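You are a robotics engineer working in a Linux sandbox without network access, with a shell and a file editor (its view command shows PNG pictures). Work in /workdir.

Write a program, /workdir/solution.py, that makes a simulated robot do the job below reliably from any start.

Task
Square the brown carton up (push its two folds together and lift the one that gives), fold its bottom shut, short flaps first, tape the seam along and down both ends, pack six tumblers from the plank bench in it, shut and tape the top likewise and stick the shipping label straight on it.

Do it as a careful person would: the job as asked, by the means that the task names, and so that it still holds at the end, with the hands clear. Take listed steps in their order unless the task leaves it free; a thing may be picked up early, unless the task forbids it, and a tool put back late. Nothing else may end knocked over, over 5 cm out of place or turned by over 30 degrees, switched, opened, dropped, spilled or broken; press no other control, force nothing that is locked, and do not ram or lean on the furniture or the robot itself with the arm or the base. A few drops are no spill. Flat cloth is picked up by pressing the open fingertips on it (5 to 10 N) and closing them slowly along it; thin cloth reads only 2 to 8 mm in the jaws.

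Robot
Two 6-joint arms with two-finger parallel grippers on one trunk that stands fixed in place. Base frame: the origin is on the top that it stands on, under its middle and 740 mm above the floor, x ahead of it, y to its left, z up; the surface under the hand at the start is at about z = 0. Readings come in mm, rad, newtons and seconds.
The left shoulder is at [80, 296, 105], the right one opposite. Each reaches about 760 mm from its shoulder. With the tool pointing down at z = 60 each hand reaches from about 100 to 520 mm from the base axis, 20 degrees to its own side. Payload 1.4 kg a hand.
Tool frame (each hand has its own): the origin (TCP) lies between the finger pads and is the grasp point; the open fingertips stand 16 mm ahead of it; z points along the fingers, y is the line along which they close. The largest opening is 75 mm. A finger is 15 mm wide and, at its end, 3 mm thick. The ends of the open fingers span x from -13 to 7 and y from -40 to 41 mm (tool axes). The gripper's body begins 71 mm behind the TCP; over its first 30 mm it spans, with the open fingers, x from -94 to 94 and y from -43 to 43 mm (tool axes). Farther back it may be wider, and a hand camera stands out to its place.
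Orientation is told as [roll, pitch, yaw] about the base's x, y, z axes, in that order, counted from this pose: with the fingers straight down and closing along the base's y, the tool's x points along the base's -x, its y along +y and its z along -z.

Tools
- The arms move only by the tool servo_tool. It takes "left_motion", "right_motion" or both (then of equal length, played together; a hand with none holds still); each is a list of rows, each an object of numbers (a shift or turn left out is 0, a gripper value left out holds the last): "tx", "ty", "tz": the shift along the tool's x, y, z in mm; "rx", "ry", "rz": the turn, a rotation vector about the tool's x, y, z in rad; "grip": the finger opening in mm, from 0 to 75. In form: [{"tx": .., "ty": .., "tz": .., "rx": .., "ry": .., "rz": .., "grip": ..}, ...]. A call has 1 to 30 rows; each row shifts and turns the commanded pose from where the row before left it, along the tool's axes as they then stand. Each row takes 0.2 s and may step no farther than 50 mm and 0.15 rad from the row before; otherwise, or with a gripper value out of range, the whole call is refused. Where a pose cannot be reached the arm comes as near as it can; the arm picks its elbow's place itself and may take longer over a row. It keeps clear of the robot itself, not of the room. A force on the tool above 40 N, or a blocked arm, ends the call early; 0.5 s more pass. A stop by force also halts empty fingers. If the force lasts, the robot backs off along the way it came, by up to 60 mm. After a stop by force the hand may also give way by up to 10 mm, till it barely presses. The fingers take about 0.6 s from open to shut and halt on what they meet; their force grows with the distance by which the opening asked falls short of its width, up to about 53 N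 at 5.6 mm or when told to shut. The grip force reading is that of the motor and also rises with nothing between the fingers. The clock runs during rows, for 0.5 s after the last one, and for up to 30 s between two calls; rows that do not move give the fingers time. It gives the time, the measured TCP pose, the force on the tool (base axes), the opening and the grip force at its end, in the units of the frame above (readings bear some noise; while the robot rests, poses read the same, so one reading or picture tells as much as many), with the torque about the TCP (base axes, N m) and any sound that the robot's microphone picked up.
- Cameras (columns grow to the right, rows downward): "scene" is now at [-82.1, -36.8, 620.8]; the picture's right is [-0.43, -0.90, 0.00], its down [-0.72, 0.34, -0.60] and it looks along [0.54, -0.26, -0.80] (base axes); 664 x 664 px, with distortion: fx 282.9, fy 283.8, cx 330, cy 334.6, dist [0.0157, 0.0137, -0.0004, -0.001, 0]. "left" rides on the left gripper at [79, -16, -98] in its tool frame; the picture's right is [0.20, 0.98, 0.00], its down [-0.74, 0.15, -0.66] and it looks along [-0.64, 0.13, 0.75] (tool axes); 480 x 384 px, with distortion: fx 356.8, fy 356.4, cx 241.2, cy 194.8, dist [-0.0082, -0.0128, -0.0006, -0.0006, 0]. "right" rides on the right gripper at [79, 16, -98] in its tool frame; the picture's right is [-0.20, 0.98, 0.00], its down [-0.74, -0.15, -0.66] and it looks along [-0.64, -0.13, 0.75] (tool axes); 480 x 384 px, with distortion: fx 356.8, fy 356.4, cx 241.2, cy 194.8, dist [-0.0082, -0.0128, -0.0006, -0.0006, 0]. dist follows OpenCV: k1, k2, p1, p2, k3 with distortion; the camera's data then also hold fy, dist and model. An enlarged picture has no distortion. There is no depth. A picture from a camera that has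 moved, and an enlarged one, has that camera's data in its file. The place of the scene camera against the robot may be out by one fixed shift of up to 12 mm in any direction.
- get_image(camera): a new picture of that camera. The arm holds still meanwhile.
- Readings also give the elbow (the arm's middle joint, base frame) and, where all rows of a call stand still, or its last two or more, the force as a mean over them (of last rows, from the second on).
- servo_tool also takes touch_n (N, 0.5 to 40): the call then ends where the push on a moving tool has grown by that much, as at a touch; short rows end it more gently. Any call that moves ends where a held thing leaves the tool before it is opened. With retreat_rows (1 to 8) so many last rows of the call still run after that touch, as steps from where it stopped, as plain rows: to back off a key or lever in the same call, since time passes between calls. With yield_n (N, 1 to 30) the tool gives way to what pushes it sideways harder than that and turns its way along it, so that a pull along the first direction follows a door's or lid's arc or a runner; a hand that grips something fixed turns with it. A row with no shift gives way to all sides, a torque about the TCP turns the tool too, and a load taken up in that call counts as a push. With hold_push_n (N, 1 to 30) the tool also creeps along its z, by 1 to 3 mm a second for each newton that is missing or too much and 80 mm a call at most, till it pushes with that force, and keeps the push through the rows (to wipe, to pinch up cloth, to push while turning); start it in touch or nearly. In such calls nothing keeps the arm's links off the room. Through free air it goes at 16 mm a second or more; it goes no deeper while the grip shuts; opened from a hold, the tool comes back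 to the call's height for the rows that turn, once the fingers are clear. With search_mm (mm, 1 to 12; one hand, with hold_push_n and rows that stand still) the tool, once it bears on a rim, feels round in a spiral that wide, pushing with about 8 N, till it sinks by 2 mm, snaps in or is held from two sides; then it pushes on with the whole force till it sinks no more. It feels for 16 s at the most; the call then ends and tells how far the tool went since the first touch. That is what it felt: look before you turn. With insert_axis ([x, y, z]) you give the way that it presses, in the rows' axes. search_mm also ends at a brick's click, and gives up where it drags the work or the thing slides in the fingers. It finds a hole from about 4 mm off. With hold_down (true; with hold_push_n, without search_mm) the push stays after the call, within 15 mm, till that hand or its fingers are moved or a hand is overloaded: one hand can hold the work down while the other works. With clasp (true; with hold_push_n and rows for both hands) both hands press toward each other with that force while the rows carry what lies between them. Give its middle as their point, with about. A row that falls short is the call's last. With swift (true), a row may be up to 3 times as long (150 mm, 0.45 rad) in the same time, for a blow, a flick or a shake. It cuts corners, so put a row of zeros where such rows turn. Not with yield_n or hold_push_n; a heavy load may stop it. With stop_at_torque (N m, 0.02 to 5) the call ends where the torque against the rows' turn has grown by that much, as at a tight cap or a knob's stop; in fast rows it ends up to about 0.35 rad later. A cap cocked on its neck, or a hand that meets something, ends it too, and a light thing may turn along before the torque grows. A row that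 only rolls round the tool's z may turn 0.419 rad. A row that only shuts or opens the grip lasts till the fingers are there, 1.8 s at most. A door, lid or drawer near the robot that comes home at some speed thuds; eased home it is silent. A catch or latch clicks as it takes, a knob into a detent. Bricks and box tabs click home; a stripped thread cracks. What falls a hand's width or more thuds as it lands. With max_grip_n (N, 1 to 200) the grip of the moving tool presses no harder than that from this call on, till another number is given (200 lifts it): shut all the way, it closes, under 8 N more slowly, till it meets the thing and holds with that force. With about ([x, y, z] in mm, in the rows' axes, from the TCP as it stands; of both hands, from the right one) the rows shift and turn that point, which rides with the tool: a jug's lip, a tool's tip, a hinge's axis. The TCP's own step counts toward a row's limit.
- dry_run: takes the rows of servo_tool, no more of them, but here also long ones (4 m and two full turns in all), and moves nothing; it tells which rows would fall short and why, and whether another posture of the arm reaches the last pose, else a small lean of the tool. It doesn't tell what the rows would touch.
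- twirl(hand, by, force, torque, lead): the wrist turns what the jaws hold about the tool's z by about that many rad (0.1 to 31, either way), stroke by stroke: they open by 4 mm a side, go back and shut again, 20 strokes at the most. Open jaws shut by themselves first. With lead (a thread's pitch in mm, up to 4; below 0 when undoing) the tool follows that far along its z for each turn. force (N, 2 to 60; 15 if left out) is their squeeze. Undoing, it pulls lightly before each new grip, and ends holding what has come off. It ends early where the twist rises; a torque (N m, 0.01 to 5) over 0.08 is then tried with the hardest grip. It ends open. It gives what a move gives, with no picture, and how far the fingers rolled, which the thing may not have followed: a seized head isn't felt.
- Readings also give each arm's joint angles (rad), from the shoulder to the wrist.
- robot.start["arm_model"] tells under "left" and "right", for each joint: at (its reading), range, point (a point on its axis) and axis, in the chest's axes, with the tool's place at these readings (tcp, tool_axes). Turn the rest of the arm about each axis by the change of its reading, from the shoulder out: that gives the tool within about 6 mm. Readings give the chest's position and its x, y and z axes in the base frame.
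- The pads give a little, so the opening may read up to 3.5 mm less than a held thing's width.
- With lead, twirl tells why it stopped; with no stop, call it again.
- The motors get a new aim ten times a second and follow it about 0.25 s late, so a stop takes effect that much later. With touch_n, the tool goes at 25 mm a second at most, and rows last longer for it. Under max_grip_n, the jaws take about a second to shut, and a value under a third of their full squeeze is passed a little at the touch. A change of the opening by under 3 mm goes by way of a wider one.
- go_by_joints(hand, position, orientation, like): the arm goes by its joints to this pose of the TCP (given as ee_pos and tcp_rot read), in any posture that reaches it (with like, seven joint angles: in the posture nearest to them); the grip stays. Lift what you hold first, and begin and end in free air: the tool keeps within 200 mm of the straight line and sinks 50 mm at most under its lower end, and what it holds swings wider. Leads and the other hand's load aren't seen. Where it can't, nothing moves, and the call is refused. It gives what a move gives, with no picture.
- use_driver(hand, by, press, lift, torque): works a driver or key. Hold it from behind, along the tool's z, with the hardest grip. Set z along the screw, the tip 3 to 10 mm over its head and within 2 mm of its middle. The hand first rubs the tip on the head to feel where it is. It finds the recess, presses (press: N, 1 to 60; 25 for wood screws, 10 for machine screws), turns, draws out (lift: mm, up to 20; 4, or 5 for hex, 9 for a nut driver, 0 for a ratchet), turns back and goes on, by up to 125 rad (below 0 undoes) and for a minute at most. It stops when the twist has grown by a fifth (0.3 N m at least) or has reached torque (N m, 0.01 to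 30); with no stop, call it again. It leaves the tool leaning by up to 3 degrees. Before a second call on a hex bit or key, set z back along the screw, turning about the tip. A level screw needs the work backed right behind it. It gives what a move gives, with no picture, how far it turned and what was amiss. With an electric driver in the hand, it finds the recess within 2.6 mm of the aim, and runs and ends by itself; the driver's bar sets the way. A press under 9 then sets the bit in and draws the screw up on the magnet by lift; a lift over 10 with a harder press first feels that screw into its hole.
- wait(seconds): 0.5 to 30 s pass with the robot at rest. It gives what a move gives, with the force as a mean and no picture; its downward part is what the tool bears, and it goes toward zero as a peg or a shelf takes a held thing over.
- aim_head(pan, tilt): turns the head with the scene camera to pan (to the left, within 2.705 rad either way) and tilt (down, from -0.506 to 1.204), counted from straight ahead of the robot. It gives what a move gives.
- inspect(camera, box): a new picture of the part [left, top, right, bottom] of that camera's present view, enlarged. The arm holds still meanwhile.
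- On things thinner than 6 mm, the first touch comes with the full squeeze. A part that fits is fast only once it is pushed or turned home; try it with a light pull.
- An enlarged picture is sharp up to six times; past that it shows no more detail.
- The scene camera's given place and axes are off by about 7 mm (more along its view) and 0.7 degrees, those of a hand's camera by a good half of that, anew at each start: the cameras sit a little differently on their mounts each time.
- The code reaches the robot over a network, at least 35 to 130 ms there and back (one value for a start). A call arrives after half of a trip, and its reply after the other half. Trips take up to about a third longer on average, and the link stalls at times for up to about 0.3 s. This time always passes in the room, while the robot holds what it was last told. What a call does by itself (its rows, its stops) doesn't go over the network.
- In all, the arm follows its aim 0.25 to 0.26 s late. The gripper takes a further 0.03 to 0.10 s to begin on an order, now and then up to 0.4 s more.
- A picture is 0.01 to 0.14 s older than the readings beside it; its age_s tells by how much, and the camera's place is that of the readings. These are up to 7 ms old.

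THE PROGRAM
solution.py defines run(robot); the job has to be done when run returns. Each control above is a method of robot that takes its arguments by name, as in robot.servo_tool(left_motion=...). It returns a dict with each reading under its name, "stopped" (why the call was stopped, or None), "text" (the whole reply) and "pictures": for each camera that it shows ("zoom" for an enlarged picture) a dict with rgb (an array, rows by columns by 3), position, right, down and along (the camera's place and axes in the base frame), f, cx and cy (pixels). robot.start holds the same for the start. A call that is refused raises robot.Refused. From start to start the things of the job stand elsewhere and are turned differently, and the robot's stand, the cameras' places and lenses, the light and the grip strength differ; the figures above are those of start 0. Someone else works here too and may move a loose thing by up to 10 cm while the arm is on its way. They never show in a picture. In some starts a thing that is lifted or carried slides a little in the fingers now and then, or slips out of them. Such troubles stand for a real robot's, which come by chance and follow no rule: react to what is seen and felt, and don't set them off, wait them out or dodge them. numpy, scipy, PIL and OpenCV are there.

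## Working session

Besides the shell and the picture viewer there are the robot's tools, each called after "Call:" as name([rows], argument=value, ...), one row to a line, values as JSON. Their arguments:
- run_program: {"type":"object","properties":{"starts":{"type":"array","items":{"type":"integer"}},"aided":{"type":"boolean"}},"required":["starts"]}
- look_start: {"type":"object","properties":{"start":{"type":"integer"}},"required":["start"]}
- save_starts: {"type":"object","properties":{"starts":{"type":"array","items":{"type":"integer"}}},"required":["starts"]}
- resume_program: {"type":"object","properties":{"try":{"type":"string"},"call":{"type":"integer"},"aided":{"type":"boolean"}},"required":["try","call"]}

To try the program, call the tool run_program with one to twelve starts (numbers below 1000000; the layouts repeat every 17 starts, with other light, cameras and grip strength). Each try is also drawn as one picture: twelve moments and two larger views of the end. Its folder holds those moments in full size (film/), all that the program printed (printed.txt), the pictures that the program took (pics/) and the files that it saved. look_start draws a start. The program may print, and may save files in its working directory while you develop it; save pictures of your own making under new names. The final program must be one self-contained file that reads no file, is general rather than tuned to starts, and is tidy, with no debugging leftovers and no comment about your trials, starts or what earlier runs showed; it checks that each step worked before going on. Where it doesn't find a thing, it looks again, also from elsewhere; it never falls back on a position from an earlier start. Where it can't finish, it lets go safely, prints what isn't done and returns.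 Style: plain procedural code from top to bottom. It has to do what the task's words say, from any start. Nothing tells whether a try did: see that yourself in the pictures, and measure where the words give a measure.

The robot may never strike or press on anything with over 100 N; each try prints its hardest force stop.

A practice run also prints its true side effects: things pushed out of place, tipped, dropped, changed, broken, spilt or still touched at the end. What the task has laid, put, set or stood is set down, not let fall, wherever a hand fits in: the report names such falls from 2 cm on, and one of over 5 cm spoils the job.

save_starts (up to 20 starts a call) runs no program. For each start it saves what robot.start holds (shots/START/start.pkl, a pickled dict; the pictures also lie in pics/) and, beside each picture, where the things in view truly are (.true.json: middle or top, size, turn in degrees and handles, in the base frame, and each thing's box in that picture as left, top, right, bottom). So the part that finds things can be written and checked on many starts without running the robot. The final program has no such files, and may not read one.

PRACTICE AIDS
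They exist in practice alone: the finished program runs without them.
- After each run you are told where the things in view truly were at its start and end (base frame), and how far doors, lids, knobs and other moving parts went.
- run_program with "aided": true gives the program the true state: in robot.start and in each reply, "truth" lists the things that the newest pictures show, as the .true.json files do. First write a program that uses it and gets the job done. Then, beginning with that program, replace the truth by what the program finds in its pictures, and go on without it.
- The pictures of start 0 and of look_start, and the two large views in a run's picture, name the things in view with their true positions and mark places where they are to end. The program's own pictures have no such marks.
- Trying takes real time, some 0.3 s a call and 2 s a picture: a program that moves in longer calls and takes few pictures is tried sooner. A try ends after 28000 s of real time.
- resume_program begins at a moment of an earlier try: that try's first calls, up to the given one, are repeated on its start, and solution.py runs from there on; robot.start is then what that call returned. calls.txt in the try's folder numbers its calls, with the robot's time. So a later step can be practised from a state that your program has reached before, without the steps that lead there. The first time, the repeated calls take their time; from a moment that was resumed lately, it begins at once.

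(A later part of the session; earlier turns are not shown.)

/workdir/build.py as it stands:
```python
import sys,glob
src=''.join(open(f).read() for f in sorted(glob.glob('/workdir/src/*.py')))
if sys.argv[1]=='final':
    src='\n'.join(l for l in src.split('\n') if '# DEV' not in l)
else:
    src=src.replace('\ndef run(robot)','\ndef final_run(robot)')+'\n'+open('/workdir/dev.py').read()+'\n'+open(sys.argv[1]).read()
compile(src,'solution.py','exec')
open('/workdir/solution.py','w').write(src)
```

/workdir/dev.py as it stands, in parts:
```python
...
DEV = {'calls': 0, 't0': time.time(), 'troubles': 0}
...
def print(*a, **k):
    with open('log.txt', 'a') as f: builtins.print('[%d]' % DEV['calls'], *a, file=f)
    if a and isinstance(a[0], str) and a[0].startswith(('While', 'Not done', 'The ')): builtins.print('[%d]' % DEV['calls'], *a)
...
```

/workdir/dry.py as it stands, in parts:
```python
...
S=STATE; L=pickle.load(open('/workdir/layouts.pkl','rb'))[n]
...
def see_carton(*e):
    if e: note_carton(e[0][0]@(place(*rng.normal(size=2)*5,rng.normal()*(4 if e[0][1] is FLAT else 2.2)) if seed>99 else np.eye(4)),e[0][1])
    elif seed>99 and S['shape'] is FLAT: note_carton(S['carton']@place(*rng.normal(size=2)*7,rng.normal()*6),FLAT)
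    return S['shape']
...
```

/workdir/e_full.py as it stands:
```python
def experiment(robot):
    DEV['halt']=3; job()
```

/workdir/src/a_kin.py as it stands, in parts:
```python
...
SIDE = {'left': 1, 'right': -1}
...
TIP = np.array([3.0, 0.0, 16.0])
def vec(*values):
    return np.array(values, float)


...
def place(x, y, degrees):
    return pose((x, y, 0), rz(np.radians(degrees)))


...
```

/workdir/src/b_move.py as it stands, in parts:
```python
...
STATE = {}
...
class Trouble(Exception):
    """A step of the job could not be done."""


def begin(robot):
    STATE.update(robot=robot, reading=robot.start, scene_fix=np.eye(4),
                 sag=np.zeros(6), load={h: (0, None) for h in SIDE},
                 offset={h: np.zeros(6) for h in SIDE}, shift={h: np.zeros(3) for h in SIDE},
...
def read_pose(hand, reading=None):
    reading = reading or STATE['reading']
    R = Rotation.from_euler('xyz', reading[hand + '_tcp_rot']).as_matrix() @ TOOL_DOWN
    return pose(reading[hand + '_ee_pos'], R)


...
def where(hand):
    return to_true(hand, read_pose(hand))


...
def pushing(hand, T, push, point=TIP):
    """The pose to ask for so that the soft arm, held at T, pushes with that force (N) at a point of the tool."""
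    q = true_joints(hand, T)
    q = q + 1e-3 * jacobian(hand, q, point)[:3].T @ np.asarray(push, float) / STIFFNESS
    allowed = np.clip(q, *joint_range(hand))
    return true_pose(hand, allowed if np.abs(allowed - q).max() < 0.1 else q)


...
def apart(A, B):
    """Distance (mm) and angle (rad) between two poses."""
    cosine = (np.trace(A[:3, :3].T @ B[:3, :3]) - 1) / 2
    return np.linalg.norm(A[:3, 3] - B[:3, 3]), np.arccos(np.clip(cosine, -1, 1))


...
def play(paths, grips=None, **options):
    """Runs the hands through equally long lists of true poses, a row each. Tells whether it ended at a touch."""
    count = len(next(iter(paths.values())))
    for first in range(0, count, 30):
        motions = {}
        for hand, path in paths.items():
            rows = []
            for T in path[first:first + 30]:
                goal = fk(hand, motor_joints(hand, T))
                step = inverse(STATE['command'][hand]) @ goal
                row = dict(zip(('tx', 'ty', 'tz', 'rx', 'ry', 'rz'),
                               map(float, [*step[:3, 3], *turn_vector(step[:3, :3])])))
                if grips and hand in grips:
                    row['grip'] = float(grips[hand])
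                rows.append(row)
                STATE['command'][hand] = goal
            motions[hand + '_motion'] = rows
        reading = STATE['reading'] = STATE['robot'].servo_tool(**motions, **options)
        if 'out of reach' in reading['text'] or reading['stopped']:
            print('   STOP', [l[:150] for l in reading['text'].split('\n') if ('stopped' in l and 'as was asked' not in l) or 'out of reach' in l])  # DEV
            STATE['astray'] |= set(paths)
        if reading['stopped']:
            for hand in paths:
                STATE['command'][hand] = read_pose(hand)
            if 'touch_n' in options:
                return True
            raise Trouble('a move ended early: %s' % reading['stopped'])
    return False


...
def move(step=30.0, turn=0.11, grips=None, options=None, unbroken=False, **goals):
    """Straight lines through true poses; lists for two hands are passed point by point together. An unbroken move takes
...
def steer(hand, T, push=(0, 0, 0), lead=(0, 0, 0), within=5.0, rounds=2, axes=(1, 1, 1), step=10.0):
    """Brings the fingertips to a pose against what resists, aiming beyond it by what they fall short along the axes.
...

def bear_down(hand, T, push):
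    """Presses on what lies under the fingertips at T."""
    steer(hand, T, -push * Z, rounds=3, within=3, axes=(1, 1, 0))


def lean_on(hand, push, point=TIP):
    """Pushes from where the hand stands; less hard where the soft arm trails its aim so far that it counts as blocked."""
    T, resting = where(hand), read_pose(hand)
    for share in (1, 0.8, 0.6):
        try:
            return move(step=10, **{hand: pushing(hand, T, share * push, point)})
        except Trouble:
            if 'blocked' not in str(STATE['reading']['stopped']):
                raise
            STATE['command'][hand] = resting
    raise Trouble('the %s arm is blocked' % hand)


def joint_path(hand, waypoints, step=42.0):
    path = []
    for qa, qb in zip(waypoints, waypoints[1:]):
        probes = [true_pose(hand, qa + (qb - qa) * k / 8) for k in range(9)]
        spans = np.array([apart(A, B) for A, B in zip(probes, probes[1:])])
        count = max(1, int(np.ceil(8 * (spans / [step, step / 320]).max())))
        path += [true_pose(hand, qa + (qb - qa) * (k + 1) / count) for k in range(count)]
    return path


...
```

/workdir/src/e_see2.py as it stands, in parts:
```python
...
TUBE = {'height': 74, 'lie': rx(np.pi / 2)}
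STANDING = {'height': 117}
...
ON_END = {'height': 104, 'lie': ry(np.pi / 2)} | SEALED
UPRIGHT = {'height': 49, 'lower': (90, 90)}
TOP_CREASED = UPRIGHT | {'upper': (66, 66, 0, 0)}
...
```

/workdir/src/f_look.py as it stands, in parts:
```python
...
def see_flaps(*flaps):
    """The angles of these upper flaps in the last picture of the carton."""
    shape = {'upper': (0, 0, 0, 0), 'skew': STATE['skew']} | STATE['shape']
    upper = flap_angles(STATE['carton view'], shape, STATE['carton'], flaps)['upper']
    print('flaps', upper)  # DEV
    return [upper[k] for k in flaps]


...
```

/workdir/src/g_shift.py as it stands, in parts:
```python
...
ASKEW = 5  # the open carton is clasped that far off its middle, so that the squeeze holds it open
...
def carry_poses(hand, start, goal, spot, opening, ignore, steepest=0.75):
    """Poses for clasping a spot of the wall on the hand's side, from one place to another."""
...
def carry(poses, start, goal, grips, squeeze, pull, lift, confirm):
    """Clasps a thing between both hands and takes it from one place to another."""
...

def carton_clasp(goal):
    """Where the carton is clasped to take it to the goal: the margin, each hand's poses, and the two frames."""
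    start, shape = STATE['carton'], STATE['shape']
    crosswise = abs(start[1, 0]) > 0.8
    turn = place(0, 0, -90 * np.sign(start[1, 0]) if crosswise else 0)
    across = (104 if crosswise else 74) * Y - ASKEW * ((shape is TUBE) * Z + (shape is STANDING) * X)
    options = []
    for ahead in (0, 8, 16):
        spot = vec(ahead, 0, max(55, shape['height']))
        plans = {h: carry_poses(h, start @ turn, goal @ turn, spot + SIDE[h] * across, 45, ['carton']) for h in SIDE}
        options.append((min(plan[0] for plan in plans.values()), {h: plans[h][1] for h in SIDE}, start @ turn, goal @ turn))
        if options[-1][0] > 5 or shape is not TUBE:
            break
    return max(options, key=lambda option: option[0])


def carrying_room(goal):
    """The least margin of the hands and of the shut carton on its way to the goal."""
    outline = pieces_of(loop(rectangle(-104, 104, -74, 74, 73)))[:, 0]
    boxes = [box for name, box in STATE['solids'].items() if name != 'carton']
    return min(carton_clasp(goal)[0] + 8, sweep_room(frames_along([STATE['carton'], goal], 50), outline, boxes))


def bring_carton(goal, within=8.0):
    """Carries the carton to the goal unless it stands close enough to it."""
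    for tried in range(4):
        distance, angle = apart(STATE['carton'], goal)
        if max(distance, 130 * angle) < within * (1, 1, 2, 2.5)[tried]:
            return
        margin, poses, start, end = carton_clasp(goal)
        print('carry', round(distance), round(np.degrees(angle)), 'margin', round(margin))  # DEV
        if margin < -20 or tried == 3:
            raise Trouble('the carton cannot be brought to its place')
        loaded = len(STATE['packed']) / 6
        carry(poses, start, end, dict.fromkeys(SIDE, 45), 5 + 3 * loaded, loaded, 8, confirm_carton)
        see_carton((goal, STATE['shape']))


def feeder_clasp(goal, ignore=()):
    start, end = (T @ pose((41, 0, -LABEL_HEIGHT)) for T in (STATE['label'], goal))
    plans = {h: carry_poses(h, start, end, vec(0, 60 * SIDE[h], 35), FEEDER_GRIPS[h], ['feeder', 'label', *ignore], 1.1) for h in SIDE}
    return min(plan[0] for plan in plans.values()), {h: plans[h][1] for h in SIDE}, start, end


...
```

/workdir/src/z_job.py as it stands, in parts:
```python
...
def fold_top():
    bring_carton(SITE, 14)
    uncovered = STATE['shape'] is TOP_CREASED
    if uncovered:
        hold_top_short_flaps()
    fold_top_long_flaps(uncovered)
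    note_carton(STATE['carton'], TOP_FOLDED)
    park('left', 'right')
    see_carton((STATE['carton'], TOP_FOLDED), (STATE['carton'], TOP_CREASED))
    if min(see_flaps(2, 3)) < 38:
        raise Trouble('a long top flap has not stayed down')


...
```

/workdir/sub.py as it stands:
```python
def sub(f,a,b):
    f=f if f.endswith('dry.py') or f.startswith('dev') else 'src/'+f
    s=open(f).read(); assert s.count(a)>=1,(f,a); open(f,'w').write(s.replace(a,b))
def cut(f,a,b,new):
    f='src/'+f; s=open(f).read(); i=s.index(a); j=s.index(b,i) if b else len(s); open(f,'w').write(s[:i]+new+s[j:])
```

```bash
cd /workdir; grep -h "carry .* margin" runs/099_*/log.txt runs/100_*/log.txt | awk '{print $NF}' | sort -n | uniq -c | tr '\n' ';'
cat > t.py <<'EOF'
from sub import sub, cut
sub('b_move.py', '''    """A step of the job could not be done."""
''', '''    """A step of the job could not be done."""


class Blocked(Trouble):
    """A soft arm has trailed its aim so far that the robot has ended the move."""
''')
sub('b_move.py', "            raise Trouble('a move ended early: %s' % reading['stopped'])",
 "            raise (Blocked if 'blocked' in reading['stopped'] else Trouble)('a move ended early: %s' % reading['stopped'])")
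cut('b_move.py', 'def bear_down', 'def joint_path', '''def lean_on(hand, push, point=TIP):
    """Pushes from where the hand stands; less hard where the arm would count as blocked."""
    T, resting = where(hand), read_pose(hand)
    for share in (1, 0.8, 0.6):
        try:
            return move(step=10, **{hand: pushing(hand, T, share * push, point)})
        except Blocked:
            STATE['command'][hand] = resting
    raise Trouble('the %s arm is blocked' % hand)


def bear_down(hand, T, push):
    """Presses on what lies under the fingertips at T."""
    try:
        steer(hand, T, -push * Z, rounds=3, within=3, axes=(1, 1, 0))
    except Blocked:
        lean_on(hand, -0.8 * push * Z)


''')
sub('z_job.py', "uncovered = STATE['shape'] is TOP_CREASED\n", "uncovered = see_flaps(3)[0] < 35\n")
cut('g_shift.py', 'def carton_clasp', 'def carrying_room', '''def carton_clasp(goal, aheads=(0,), steepest=0.75):
    """Where the carton is clasped to take it to the goal, one of these distances ahead of its middle: the margin, each
    hand's poses, and the two frames."""
    start, shape = STATE['carton'], STATE['shape']
    crosswise = abs(start[1, 0]) > 0.8
    turn = place(0, 0, -90 * np.sign(start[1, 0]) if crosswise else 0)
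    across = (104 if crosswise else 74) * Y - ASKEW * ((shape is TUBE) * Z + (shape is STANDING) * X)
    options = []
    for ahead in aheads:
        spot = vec(min(ahead, 45 if crosswise else 75), 0, max(55, shape['height']))
        plans = {h: carry_poses(h, start @ turn, goal @ turn, spot + SIDE[h] * across, 45, ['carton'], steepest) for h in SIDE}
        options.append((min(plan[0] for plan in plans.values()), {h: plans[h][1] for h in SIDE}, start @ turn, goal @ turn))
        if options[-1][0] > 5:
            break
    return max(options, key=lambda option: option[0])


''')
cut('g_shift.py', 'def bring_carton', 'def feeder_clasp', '''def bring_carton(goal, within=8.0):
    """Carries the carton to the goal unless it stands close enough to it. Where the hands have no room at its middle, they
    slide it by its far end."""
    short_walls = STATE['shape'] is TUBE or STATE['shape'] is ON_END
    for tried in range(4):
        distance, angle = apart(STATE['carton'], goal)
        if max(distance, 130 * angle) < within * (1, 1, 2, 2.5)[tried]:
            return
        clasp, lift = carton_clasp(goal, (0, 8, 16) if short_walls else (0,)), 8
        if clasp[0] < -15 and not short_walls:
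            clasp, lift = carton_clasp(goal, (0, 16, 45, 75), 1.1), 0
        print('carry', round(distance), round(np.degrees(angle)), 'lift', lift, 'margin', round(clasp[0]))  # DEV
        if clasp[0] < -20 or tried == 3:
            raise Trouble('the carton cannot be brought to its place')
        loaded = len(STATE['packed']) / 6
        carry(*clasp[1:], dict.fromkeys(SIDE, 45), 5 + 3 * loaded, loaded, lift, confirm_carton)
        see_carton((goal, STATE['shape']))


''')
EOF
python3 t.py; cat src/e_see2.py | head -40; cat dry.py; cat dd mc
```

```text
      3 -58;      1 -7;      2 3;      2 8;      1 9;      5 10;      2 11;      3 12;      4 13;     45 14;

# ---------------------------------------------------------------- seeing the carton

def carton_panels(height, lie=np.eye(3), lower=(0, 0), upper=(0, 0, 0, 0), skew=0, taped=False):
    """The corners of the carton's walls and flaps over its place on the bench, and its edges. The body's middle is that
    high; flap angles are in degrees, the short flaps' first; the short walls are out of square by skew."""
    if not height:
        return rectangle(-170, 170, -115, 115, FLAT_TOP)[None], FLAT_EDGES
    panels, edges = [], []
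    for k, (normal, half, width, hinge) in enumerate(((X, 103, 70, 43), (-X, 103, 70, 43), (Y, 73, 101, 47), (-Y, 73, 101, 47))):
        along = np.cross(Z, normal)
        panels.append([half * normal + a * width * along + b * hinge * Z for a, b in ((1, 1), (1, -1), (-1, -1), (-1, 1))])
        edges += loop(panels[-1])[::2] * (k > 1)
        for s, angle in ((-1, lower[k // 2]), (1, upper[k])):
            fold = np.radians(angle)
            base, out = half * normal + s * hinge * Z, 70 * (s * np.cos(fold) * Z - np.sin(fold) * normal)
            panels.append([base + a * (width - 3) * along + b * out for a, b in ((1, 0), (1, 1), (-1, 1), (-1, 0))])
            edges += loop(panels[-1])[:4 if angle > 20 else 3]
    pieces = pieces_of(edges, 24)
    under_tape = taped & (np.abs(pieces.mean(1)[:, 1]) < 24) & (pieces.mean(1)[:, 2] > 40)
    lay = pose(height * Z, lie @ np.column_stack([X, rz(np.radians(skew)) @ Y, Z]))
    return apply(lay, panels), apply(lay, pieces[~under_tape])


def in_sight(view, frame, panels, pieces):
    """Those pieces of a thing that none of its panels hides."""
    middles = pieces.mean(1)
    rays = apply(inverse(frame), view['T'][:3, 3]) - middles
    rays /= np.linalg.norm(rays, axis=1, keepdims=True)
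    seen = np.ones(len(pieces), bool)
    for panel in panels:
        a, b = panel[1] - panel[0], panel[3] - panel[0]
        normal = unit(np.cross(a, b))
        depth = (panel[0] - middles) @ normal
        reach = depth / (rays @ normal + 1e-9)
        shares = (middles + reach[:, None] * rays - panel[0]) @ np.column_stack([a / (a @ a), b / (b @ b)])
        seen &= ~((reach > 0) & (np.abs(depth) > 2.5) & (np.abs(shares - 0.5) < 0.52).all(1))
    return apply(frame, pieces[seen])

# kinematic dry run of the whole job with faked perception:  python3 dry.py LAYOUT [last step]
import os,sys,pickle,inspect,time,builtins,numpy as np
seed=int(sys.argv[1]); n=seed%100; rng=np.random.default_rng(seed); os.makedirs('/tmp/dry%d'%seed,exist_ok=True); os.chdir('/tmp/dry%d'%seed)
import glob
src=''.join(open(f).read() for f in sorted(glob.glob('/workdir/src/*.py'))).replace('\ndef run(robot)','\ndef final_run(robot)')+open('/workdir/dev.py').read()
g={}; exec(compile(src,'solution.py','exec'),g); globals().update({k:v for k,v in g.items() if not k.startswith('__') and k!='print'})
S=STATE; L=pickle.load(open('/workdir/layouts.pkl','rb'))[n]
QUIET=('   roll','   lift','   fold','   drag','   levels','   shoved','   packed','take','MARK','   carton')
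def say(*a,**k):
    if not (a and isinstance(a[0],str) and a[0].startswith(QUIET)): builtins.print(*[round(float(x),1) if isinstance(x,(float,np.floating)) else x for x in a])
g['print']=say
WORST={}
class Fake:
    class Refused(Exception): pass
    start=pickle.load(open('/workdir/shots/2/start.pkl','rb'))
    def servo_tool(s,left_motion=None,right_motion=None,**kw):
        r=dict(S['reading']); names=[]; f=sys._getframe()
        while f: names.append(f.f_code.co_name); f=f.f_back
        who=next(x for x in names[1:] if x not in ('g','play','move','steer','set_grip','go','roll','lift','bear_down','<genexpr>','<listcomp>','swing','dab','let_go'))
        for h,m in (('left',left_motion),('right',right_motion)):
            if not m: continue
            T=S['command'][h]; q=true_joints(h,aim(h)); U=fk(h,q-joint_error(h,q-joint_error(h,q))); r[h+'_ee_pos']=list(U[:3,3]); r[h+'_tcp_rot']=list(Rotation.from_matrix(U[:3,:3]@TOOL_DOWN).as_euler('xyz'))
            for row in m[::-1]:
                if np.linalg.norm([row['tx'],row['ty'],row['tz']])>50 or np.linalg.norm([row['rx'],row['ry'],row['rz']])>0.15: print('   ROW TOO LONG',who,h,row)
                out=hand_points(h,row.get('grip',r[h+'_finger_gap'])); V=to_true(h,T); clouds,thick=postures(h,V,out)
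                vals={'reach':100*reach_margin(h,V)+8,'body':body_room(h,clouds)+5}
                load=apply(V,S['held'][h]); pts=np.vstack([clouds[0],load]); ar=np.r_[thick,np.zeros(len(load))]
                for name,box in S['solids'].items():
                    if name=='carton' and who!='travel': continue
                    if who in ('take_tumbler','grip_tumbler','put_tumbler') and name.startswith('tumbler') and np.linalg.norm((S['tumblers'][name]-T[:3,3])[:2])<30: continue
                    if who in ('take_gun','put_gun_down') and name in GUN_PARTS or 'drag_gun' in names and name in GUN_PARTS or who=='lay_label' and name in ('label',) or 'slide_feeder' in names and name=='feeder': continue
                    vals[name]=(solid_distance(pts,box)-ar).min()
                for k,v in vals.items():
                    if v<4: WORST[(who,h,k)]=min(WORST.get((who,h,k),99),round(v))
                T=T@inverse(pose([row['tx'],row['ty'],row['tz']],turn_matrix([row['rx'],row['ry'],row['rz']])))
            if 'grip' in m[-1]:
                r[h+'_finger_gap']=m[-1]['grip']
                if m[-1]['grip']==0 and 'set_grip' in names: r[h+'_finger_gap']={'take_gun':22,'grip_tumbler':47}.get(names[names.index('set_grip')+1],0)
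            k=len(m)
        r['clock']+=0.2*k+0.7; r['stopped']=None; r['text']=''; r['heard']='snap' if 'tape_seam' in names and '<genexpr>' in names else 'rip'
        return r
    def __getattr__(s,n): return lambda **kw: S['reading']
def nothing(*a,**k): return None
for name in ('look','look_at','snap','confirm_carton','confirm_label','true_up_gun','carton_view','mark','DEV_CARTON'): g[name]=nothing
def parked(): park('left','right')
for name in ('see_tumblers','see_gun','see_label'): g[name]=parked
def fake_survey():
    swing(left=PARKED,right=PARKED)
    S['solids']['wall']=solid(L['wall'],(0,200),(-2000,2000),(-100,1500)); S['solids']['leaflet']=solid(L['leaflet']@pose(R=ry(np.pi/6)),(0,170),(-210,210),(0,306))
    S['wood']=pickle.load(open('/workdir/woods.pkl','rb'))[n]
    note_label(L['label']); note_carton(L['flat'],FLAT); note_gun(L['gun'])
    for k,t in enumerate(L['tumblers']): note_tumbler('tumbler %d'%k,t)
    S['overview']={'T':pose((-82,-37,620))}; S['homes']={'label':S['label'],'gun':S['gun']}; S['carton view']=None
def see_carton(*e):
    if e: note_carton(e[0][0]@(place(*rng.normal(size=2)*5,rng.normal()*(4 if e[0][1] is FLAT else 2.2)) if seed>99 else np.eye(4)),e[0][1])
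    elif seed>99 and S['shape'] is FLAT: note_carton(S['carton']@place(*rng.normal(size=2)*7,rng.normal()*6),FLAT)
    return S['shape']
g.update(see_carton=see_carton,confirm_gun=lambda:S['gun'],feel_down=lambda *a:0,tape_shows=lambda:True,fit_carton=lambda v,s,f,*a:(f,1),
    fit_label=lambda v,f:(f,vec(100,76)),see_flaps=lambda *k:[0,0] if S['shape'] is UPRIGHT else [80,80],
    confirm_tumbler=lambda h,s:0*Z,fit_skewed=lambda v,s,f:(f,1,0))
_sq=square_carton
def fake_square():
    keep=g['pushing']; g['pushing']=lambda h,T,*a:T; _sq(); g['pushing']=keep
g['square_carton']=fake_square
_ts=tape_seam
g['tape_seam']=lambda *a:_ts(*a) or True
begin(Fake())
if seed>99:
    cals=sorted(glob.glob('/workdir/runs/09*/mark_calibrate.pkl')+glob.glob('/workdir/runs/08*/mark_calibrate.pkl')+glob.glob('/workdir/runs/059*/mark_cal.pkl'))
    c=pickle.load(open(cals[rng.integers(len(cals))],'rb'))[0]; S.update({k:c[k] for k in ('offset','shift','sag')})
    L['tumblers']=[t+np.r_[rng.normal(size=2)*2,0][:len(t)] for t in L['tumblers']]
fake_survey()
for step,words in STEPS[2:]:
    t=time.time(); c=S['reading']['clock']; WORST.clear()
    try: step()
    except Trouble as e:
        import traceback; print('TROUBLE',step.__name__,e,[f.name for f in traceback.extract_tb(sys.exc_info()[2])][1:]); print(WORST); S['shape name']=shape_name(S['shape']); os.makedirs('/tmp/dry%d'%seed,exist_ok=True); pickle.dump(({k:v for k,v in S.items() if k not in ('robot','reading')}|{'reading':{k:v for k,v in S['reading'].items() if k!='pictures'}},0),open('/tmp/dry%d/mark_end.pkl'%seed,'wb')); break
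    print('==',step.__name__,'cpu %d sim %d'%(time.time()-t,S['reading']['clock']-c),' '.join('%s.%s.%s=%d'%(a,b[0],k,v) for (a,b,k),v in WORST.items()))
    if step.__name__ in sys.argv[2:]: break
#!/bin/bash
# dry-run several layouts on both processors
cd /workdir; export OMP_NUM_THREADS=1 OPENBLAS_NUM_THREADS=1
echo "$@" | tr ' ' '\n' | xargs -P2 -I{} sh -c 'timeout 500 python3 dry.py {} $LAST > /tmp/dry_{}.txt 2>&1'
for n in "$@"; do echo "##### $n"; grep -v -E "${HIDE:-^xxx}" /tmp/dry_$n.txt | cut -c1-220; done
#!/bin/bash
# background monte-carlo dry runs
cd /workdir; export OMP_NUM_THREADS=1 OPENBLAS_NUM_THREADS=1; mkdir -p /tmp/mc
echo "$@" | tr ' ' '\n' | xargs -P2 -I{} sh -c 'nice -n 19 python3 dry.py {} > /tmp/mc/{}.txt 2>&1'
```

```bash
cd /workdir; sed -n 40,85p src/e_see2.py; cat src/i_turn.py
```

```text
def fit_carton(view, shape, frame, reach=25, turn=0.16):
    """The place of the carton in that shape near the frame, and how well it fits."""
    model = carton_panels(**shape)
    return fit_edges(view, lambda T: in_sight(view, T, *model), frame, reach, turn)


def fit_skewed(view, shape, frame):
    """Refines a fit by letting the short walls stand out of square. Gives the place, how well it fits, and the skew."""
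    skews = (0,) if shape is FLAT else (0, 2.5, -2.5, 5, -5) + (8, -8) * ('taped' not in shape and 'lower' not in shape)
    return max(((*fit_carton(view, shape | {'skew': skew}, frame @ place(0, 0, -skew / 3), 8, 0), skew) for skew in skews),
               key=lambda fit: fit[1] - abs(fit[2]) / 200)


def flap_angles(view, shape, frame, flaps):
    """The shape with these of its upper flaps folded as far as the picture shows. A flap that doesn't show stands up."""
    for k in flaps:
        def support(angle):
            upper = [angle if j == k else other for j, other in enumerate(shape['upper'])]
            panels = carton_panels(**shape | {'upper': upper})[0]
            flap = panels[3 * k + 2]
            pieces = in_sight(view, frame, panels, np.vstack([pieces_of(loop(flap)[:3], 12), pieces_of([flap[1:3]], 12)]))
            eye, a, b = view['T'][:3, 3], *apply(frame, flap[[0, 3]])
            pieces = pieces[np.abs((pieces.mean(1) - eye) @ unit(np.cross(a - eye, b - eye))) > 7]
            profiles = edge_profiles(view, pieces, 5, 0.8, True)[0] if len(pieces) else np.zeros((1, 21))
            return profiles[:, 4:17].max(1).sum() / max(len(pieces), 18), upper

        best, upper = max(map(support, range(-10, 104, 3)))
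        print('flap', k, upper[k], round(best, 2))  # DEV
        shape = shape | {'upper': [0 if j == k and best < 0.3 else angle for j, angle in enumerate(upper)]}
    return shape


FLAT = {'height': 0}
TUBE = {'height': 74, 'lie': rx(np.pi / 2)}
STANDING = {'height': 117}
HALF_FOLDED = STANDING | {'upper': (90, 90, 0, 0)}
BOTTOM_FOLDED = STANDING | {'upper': (90, 90, 52, 52)}
SEALED = {'upper': (90, 90, 90, 90), 'taped': True}
BOTTOM_TAPED = STANDING | SEALED
ON_END = {'height': 104, 'lie': ry(np.pi / 2)} | SEALED
UPRIGHT = {'height': 49, 'lower': (90, 90)}
TOP_CREASED = UPRIGHT | {'upper': (66, 66, 0, 0)}
TOP_FOLDED = UPRIGHT | {'upper': (87, 87, 52, 52)}
TOP_TAPED = UPRIGHT | SEALED


# ---------------------------------------------------------------- squaring the carton and turning it over

SQUARING_SITE, STANDING_SITE, SITE = place(194, -22, -93), place(195, -5, -90), place(192, -40, 10)
TRUNK_CLEAR = 52


def flat_route():
    """The frames through which the flat carton is dragged to its site, clear of what stands on the bench."""
    outline = pieces_of(loop(rectangle(-170, 170, -115, 115, 6)))[:, 0]
    boxes = [STATE['solids'][name] for name in ('feeder', 'leaflet', 'gun', 'handle')]
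    start, best = STATE['carton'], (-np.inf, None)
    half_way = between(start, SQUARING_SITE, 0.5)
    detours = sorted(itertools.product((0, -25, -50, -80, -110), (0, -60, -120), (0, 12, -12, 24)), key=lambda d: np.abs(d).sum())
    for dx, dy, turn in detours:
        frames = frames_along([start, shifted(half_way, (dx, dy, 0)) @ place(0, 0, turn), SQUARING_SITE], 35)
        best = max(best, (min(22, sweep_room(frames, outline, boxes)) - 1e-3 * len(frames), frames), key=lambda option: option[0])
        if best[0] > 21:
            break
    print('route', best[0], len(best[1]))  # DEV
    return best[1]


def wedge(azimuth, tilt, up):
    """Tilted fingers, one above the other."""
    return tool_axes(leaning(azimuth, tilt)[:, 2], up * Z)


def square_carton():
    """The left fingertips stop one fold. A right fingertip pushes the other toward it, lifts it and swings it well past
    upright, since the card springs back. The fold gives only if it is pushed at the crease between its two layers."""
    sheet, point = STATE['carton'] @ place(0, 0, 90), vec(2, -37.5, 16)
    onward = sheet[:3, 1]

    def stop(z, push=0, down=0):
        return pushing('left', sheet @ fingers_at((0, 180, z), wedge(-1.15, 0.65, -1)), -push * onward - down * Z)

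    def lifter(spot, push=0, up=0):
        return pushing('right', sheet @ fingers_at((0, *spot), wedge(1.43, 0.42, 1), point), push * onward + up * Z, point)

    def tip():
        return tip_in(sheet, 'right', point)[1:]

    def span():
        return np.linalg.norm(tip() - tip_in(sheet, 'left')[1:])

    def along_arc(*stations):
        return [lifter(fold + (140 - 140 * np.cos(np.radians(angle)), 140 * np.sin(np.radians(angle)) - 5), push, up)
                for angle, push, up in stations]

    travel({'left': 0, 'right': 75}, left=stop(60), right=lifter((-185, 60)))
    confirm_carton()
    move(step=15, left=stop(22), right=lifter((-185, 22)))
    left_level, level = feel_down('left', stop(0)), feel_down('right', lifter((-185, 0)), point)
    for height in (8.2, 9.6, 7.2, 8.4, 10.8):
        move(step=3, left=stop(left_level, 0, 5), right=lifter((-185, level + 3)))
        move(step=5, right=[lifter((-162, level + 3)), lifter((-156, level + 3), 2)])
        fold, flat_span, lead = vec(tip()[0], level + height), span(), np.zeros(2)
        if not 326 < flat_span < 345:
            raise Trouble('the fingertips have missed the folds')
        move(step=4, right=lifter(fold - (12, 2)))
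        for short in (5, 4, 3):
            move(step=3, right=lifter(fold + lead - (short, 0)))
            lead += 0.8 * (fold - (short, 0) - tip())
        move(step=4, right=lifter(fold + lead, 3, 0.7))
        print('   fold', height, round(flat_span), (tip() - fold).round(1))  # DEV
        if tip()[0] < fold[0] + 4:
            fold = tip()
            move(step=8, left=stop(left_level, 5, 5), right=along_arc((2, 5, 0.7), (3, 8, 0.7), (8, 10, 0.7), (8, 15, 0.7)))
            if span() > flat_span - 12:
                move(step=8, left=stop(left_level, 4, 5), right=along_arc((16, 14, 0.5), (26, 11, 0), (40, 8, 0)))
                print('   span', round(span() - flat_span), (tip() - fold).round())  # DEV
                if span() < flat_span - 12:
                    break
                move(step=8, left=stop(left_level, 0, 5), right=along_arc((26, 6, 0.5), (12, 5, 0.5), (3, 3, 0.5)))
        move(step=8, left=stop(left_level, 0, 5), right=[lifter((-165, tip()[1] + 1)), lifter((-185, level + 10))])
    else:
        raise Trouble('the fold does not give')
    move(step=8, left=stop(left_level, 1, 5), right=along_arc((50, 7, 0), (62, 6.5, -1), (75, 6, -2), (90, 6, -4), (100, 4, -8)))
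    print('   at 100', (tip() - fold).round())  # DEV
    move(left=[shifted(stop(30), sheet[:3, :3] @ (25, 25, 0)), shifted(stop(90), sheet[:3, :3] @ (50, 45, 0))])
    swing(left=PARKED)
    move(step=8, right=along_arc((110, 2, -8), (120, 1, -8), (135, 2, -12)))
    print('   at 135', (tip() - fold).round())  # DEV
    pause(2)
    move(step=8, right=along_arc((120, 0, -4), (105, 0, -2), (90, 0, 0)) + [lifter((-90, 170))])


def clasp_path(hand, spots, turns, inward, opening):
    """Poses that keep both fingertips on a wall while it turns, with the hand leaning where the arm has most room."""
    outline = hand_points(hand, opening)
    knots = [0, len(spots) // 2, len(spots) - 1]
    options = []
    for first in np.linspace(0.25, 0.75, 11):
        best = [max((min(room(hand, on_wall(spots[k] - back * inward, inward, turns[k] - first * turns[-1], lean), outline)
                         for back in (-15, 12)), lean) for lean in np.radians([15, 22, 30, 37])) for k in knots]
        options.append((min(best)[0], first, [lean for _, lean in best]))
    margin, first, leans = max(options)
    print('clasp', hand, round(margin), first, np.degrees(leans))  # DEV
    return [on_wall(spot, inward, turn - first * turns[-1], np.interp(k, knots, leans))
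            for k, (spot, turn) in enumerate(zip(spots, turns))]


def roll_over(frame, half, goal):
    """Clasps the two walls that stand half from the middle along the frame's y, and tips the carton's top away from
    the robot by a quarter turn, with its middle ending over the goal."""
    def beside(hand, centre):
        ways = ([raised(hand, on_wall(centre - (half + 25) * inward[hand], inward[hand], 0 * Z, lean), up)]
                for up in (70, 45) for lean in (0.6, 0.75))
        return roomiest(hand, ways, 30, ['carton'], ample=18)[1][0]

    axis, carton = frame[:3, 1], STATE['carton']
    middle = apply(carton, STATE['shape']['height'] * Z)
    outline = apply(carton, carton_panels(**STATE['shape'])[0].reshape(-1, 3)) - middle
    shares = np.r_[0, np.linspace(0, 0.82, 8), 0.82, 1]
    lifts = np.r_[0, np.full(8, 18), 0, -3]
    centres = []
    for share, lift in zip(shares, lifts):
        behind, _, below = (outline @ turn_matrix(axis * np.pi / 2 * share).T).min(0)
        x, y, _ = middle + share * (goal[:3, 3] - middle)
        centres.append(vec(max(x, TRUNK_CLEAR - behind) if 0 < share < 1 else x, y, lift - below))
    turns = [axis * np.pi / 2 * min(share, 0.82) for share in shares]
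    inward = {h: -SIDE[h] * axis for h in SIDE}
    across = [half * axis - (STATE['shape'] is TUBE) * ASKEW * turn_matrix(turn)[:, 2] for turn in turns]
    paths = {h: clasp_path(h, centres + SIDE[h] * np.array(across), turns, inward[h], 30) for h in SIDE}
    travel({h: 30 for h in SIDE}, **{h: beside(h, centres[0]) for h in SIDE})
    confirm_carton()
    move(**{h: shifted(paths[h][0], -12 * inward[h]) for h in SIDE})
    pushes = np.r_[np.full(len(shares) - 1, 6), 3]
    held = {h: [pushing(h, T, push * inward[h] + 0.5 * Z) for T, push in zip(paths[h], pushes)] for h in SIDE}
    move(step=6, **{h: held[h][0] for h in SIDE})
    move(step=12, turn=0.07, **{h: held[h][1:] for h in SIDE})
    move(step=8, **{h: shifted(paths[h][-1], -12 * inward[h]) for h in SIDE})
    move(**{h: beside(h, centres[-1]) for h in SIDE})


def turn_by_flap(goal):
    """Holds an upright long flap of the standing carton and slides it round to the goal."""
    start, rim, options = STATE['carton'], 234, []
    for hand, side, along, tilt, roll, end in itertools.product(
            SIDE, (1, -1), (-70, 0, 70), (-0.7, -0.5, 0.5, 0.7), (0, np.pi), (goal, goal @ place(0, 0, 180))):
        grasp = pose((along, 72 * side, rim - 20), ry(tilt) @ rz(roll) @ TOOL_DOWN)
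        clear = pose((along, 72 * side, rim + 20), ry(np.sign(tilt) * 1.0) @ rz(roll) @ TOOL_DOWN)
        outline = hand_points(hand, 30)
        body = apply(grasp, outline[outline[:, 2] < -65])
        poses = [start @ clear, *(between(start, end, share) @ grasp for share in np.linspace(0, 1, 5)), end @ clear]
        if (body[np.abs(body[:, 0]) < 115, 2] > rim + 8).all() and min(reach_margin(hand, T) for T in poses) > 0:
            options.append((min(clearance(hand, T, outline, ['carton']) for T in poses), hand, poses))
    margin, hand, poses = max(options, key=lambda option: option[0], default=(-1, None, None))
    print('turn by flap', margin, hand)  # DEV
    if margin < 0:
        raise Trouble('no hand can turn the carton round')
    park(OTHER[hand])
    travel({hand: 36}, **{hand: poses[0]})
    move(step=15, **{hand: poses[1]})
    set_grip(hand, 0, max_grip_n=200)
    move(turn=0.08, **{hand: [shifted(T, 3 * Z) for T in poses[1:-1]] + [poses[-2]]})
    set_grip(hand, 36)
    move(**{hand: poses[-1]})
    note_carton(goal, STATE['shape'])
    park(hand)
```

```bash
cd /workdir; cat > t.py <<'EOF'
from sub import sub, cut
sub('z_job.py', "uncovered = see_flaps(3)[0] < 35\n", "uncovered = max(see_flaps(2, 3)) < 35\n")
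sub('g_shift.py', "    short_walls = STATE['shape'] is TUBE or STATE['shape'] is ON_END\n", "")
sub('g_shift.py', "(0, 8, 16) if short_walls else (0,)", "(0, 8, 16) if STATE['shape'] is TUBE else (0,)")
sub('g_shift.py', "and not short_walls:", "and 'lie' not in STATE['shape']:")
sub('dry.py', "[0,0] if S['shape'] is UPRIGHT else [80,80]", "[0,0] if S['shape'] is UPRIGHT or (S['shape'] is TOP_CREASED and k==(2,3)) else [80,80],fit_gun=lambda v,gun:(gun,1)")
EOF
python3 t.py; HIDE='^(   tight|relocate|clasp|long flap|palm|   palm|carry|route|berth|drag [0-9]|turn by|   at|   span|label|gun goal|   slid|   landed)' ./dd 207 212
```

```text
##### 207
== make_room cpu 1 sim 99 
== square_up cpu 0 sim 99 
== stand_bottom_up cpu 0 sim 26 
== fold_bottom_short_flaps cpu 0 sim 17 travel.l.carton=1 travel.r.carton=3
== fold_bottom_long_flaps cpu 0 sim 31 travel.r.carton=-9
drag gun edge_drag [-31.   0.  26.] [-97.  86.   0.] [ 529. -735.] 45.0
drag gun tip_drag [12. -6. 26.] [-123.  102.    0.] [ 407. -633.] 45.0
== tape_bottom cpu 2 sim 151 roll_on_top.r.body=-2
== turn_upright cpu 1 sim 38 
== pack cpu 1 sim 187 
== fold_top_short_flaps cpu 0 sim 44 travel.r.body=-9 crease_top_short_flaps.r.body=-17
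== fold_top cpu 1 sim 60 travel.r.body=-1 hold_top_short_flaps.r.body=-11
== tape_top cpu 1 sim 131 roll_on_top.r.body=3
gun from home 290.4 0.2
drag gun tip_drag [ 12. -24.  26.] [ 122. -104.    0.] [ 528. -737.] 45.0
gun from home 130.8 0.4
drag gun edge_drag [-20. -20.  26.] [ 87. -75.   0.] [ 619. -813.] 47.0
gun from home 15.7 1.6
gun from home 15.7 1.6
== return_gun cpu 0 sim 34 
== stick_label cpu 0 sim 73 lay_label.r.feeder=-33
== return_feeder cpu 0 sim 0 
##### 212
== make_room cpu 1 sim 70 
== square_up cpu 0 sim 69 
== stand_bottom_up cpu 0 sim 26 
== fold_bottom_short_flaps cpu 0 sim 17 travel.l.carton=3 travel.r.carton=0
== fold_bottom_long_flaps cpu 0 sim 32 
drag gun edge_drag [-31.  -5.  26.] [-103.   80.    0.] [ 513. -707.] 33.0
drag gun tip_drag [  0. -12.  26.] [-133.   89.    0.] [ 376. -614.] 30.0
== tape_bottom cpu 3 sim 169 
== turn_upright cpu 1 sim 37 
== pack cpu 1 sim 170 
== fold_top_short_flaps cpu 0 sim 44 
== fold_top cpu 2 sim 60 
== tape_top cpu 1 sim 142 
gun from home 295.6 2.9
drag gun tip_drag [  0. -24.  26.] [131. -92.   0.] [ 505. -704.] 28.0
gun from home 138.6 4.6
drag gun edge_drag [-31. -20.  26.] [ 93. -69.   0.] [ 594. -770.] 25.0
gun from home 27.6 7.1
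gun from home 27.6 7.1
== return_gun cpu 0 sim 33 
== stick_label cpu 0 sim 71 lay_label.r.feeder=-33
== return_feeder cpu 0 sim 0 
```

```bash
cd /workdir; python3 build.py e_full.py; df -h /workdir | tail -1
```

```text
/dev/vda        252G   16G   66G  19% /
```

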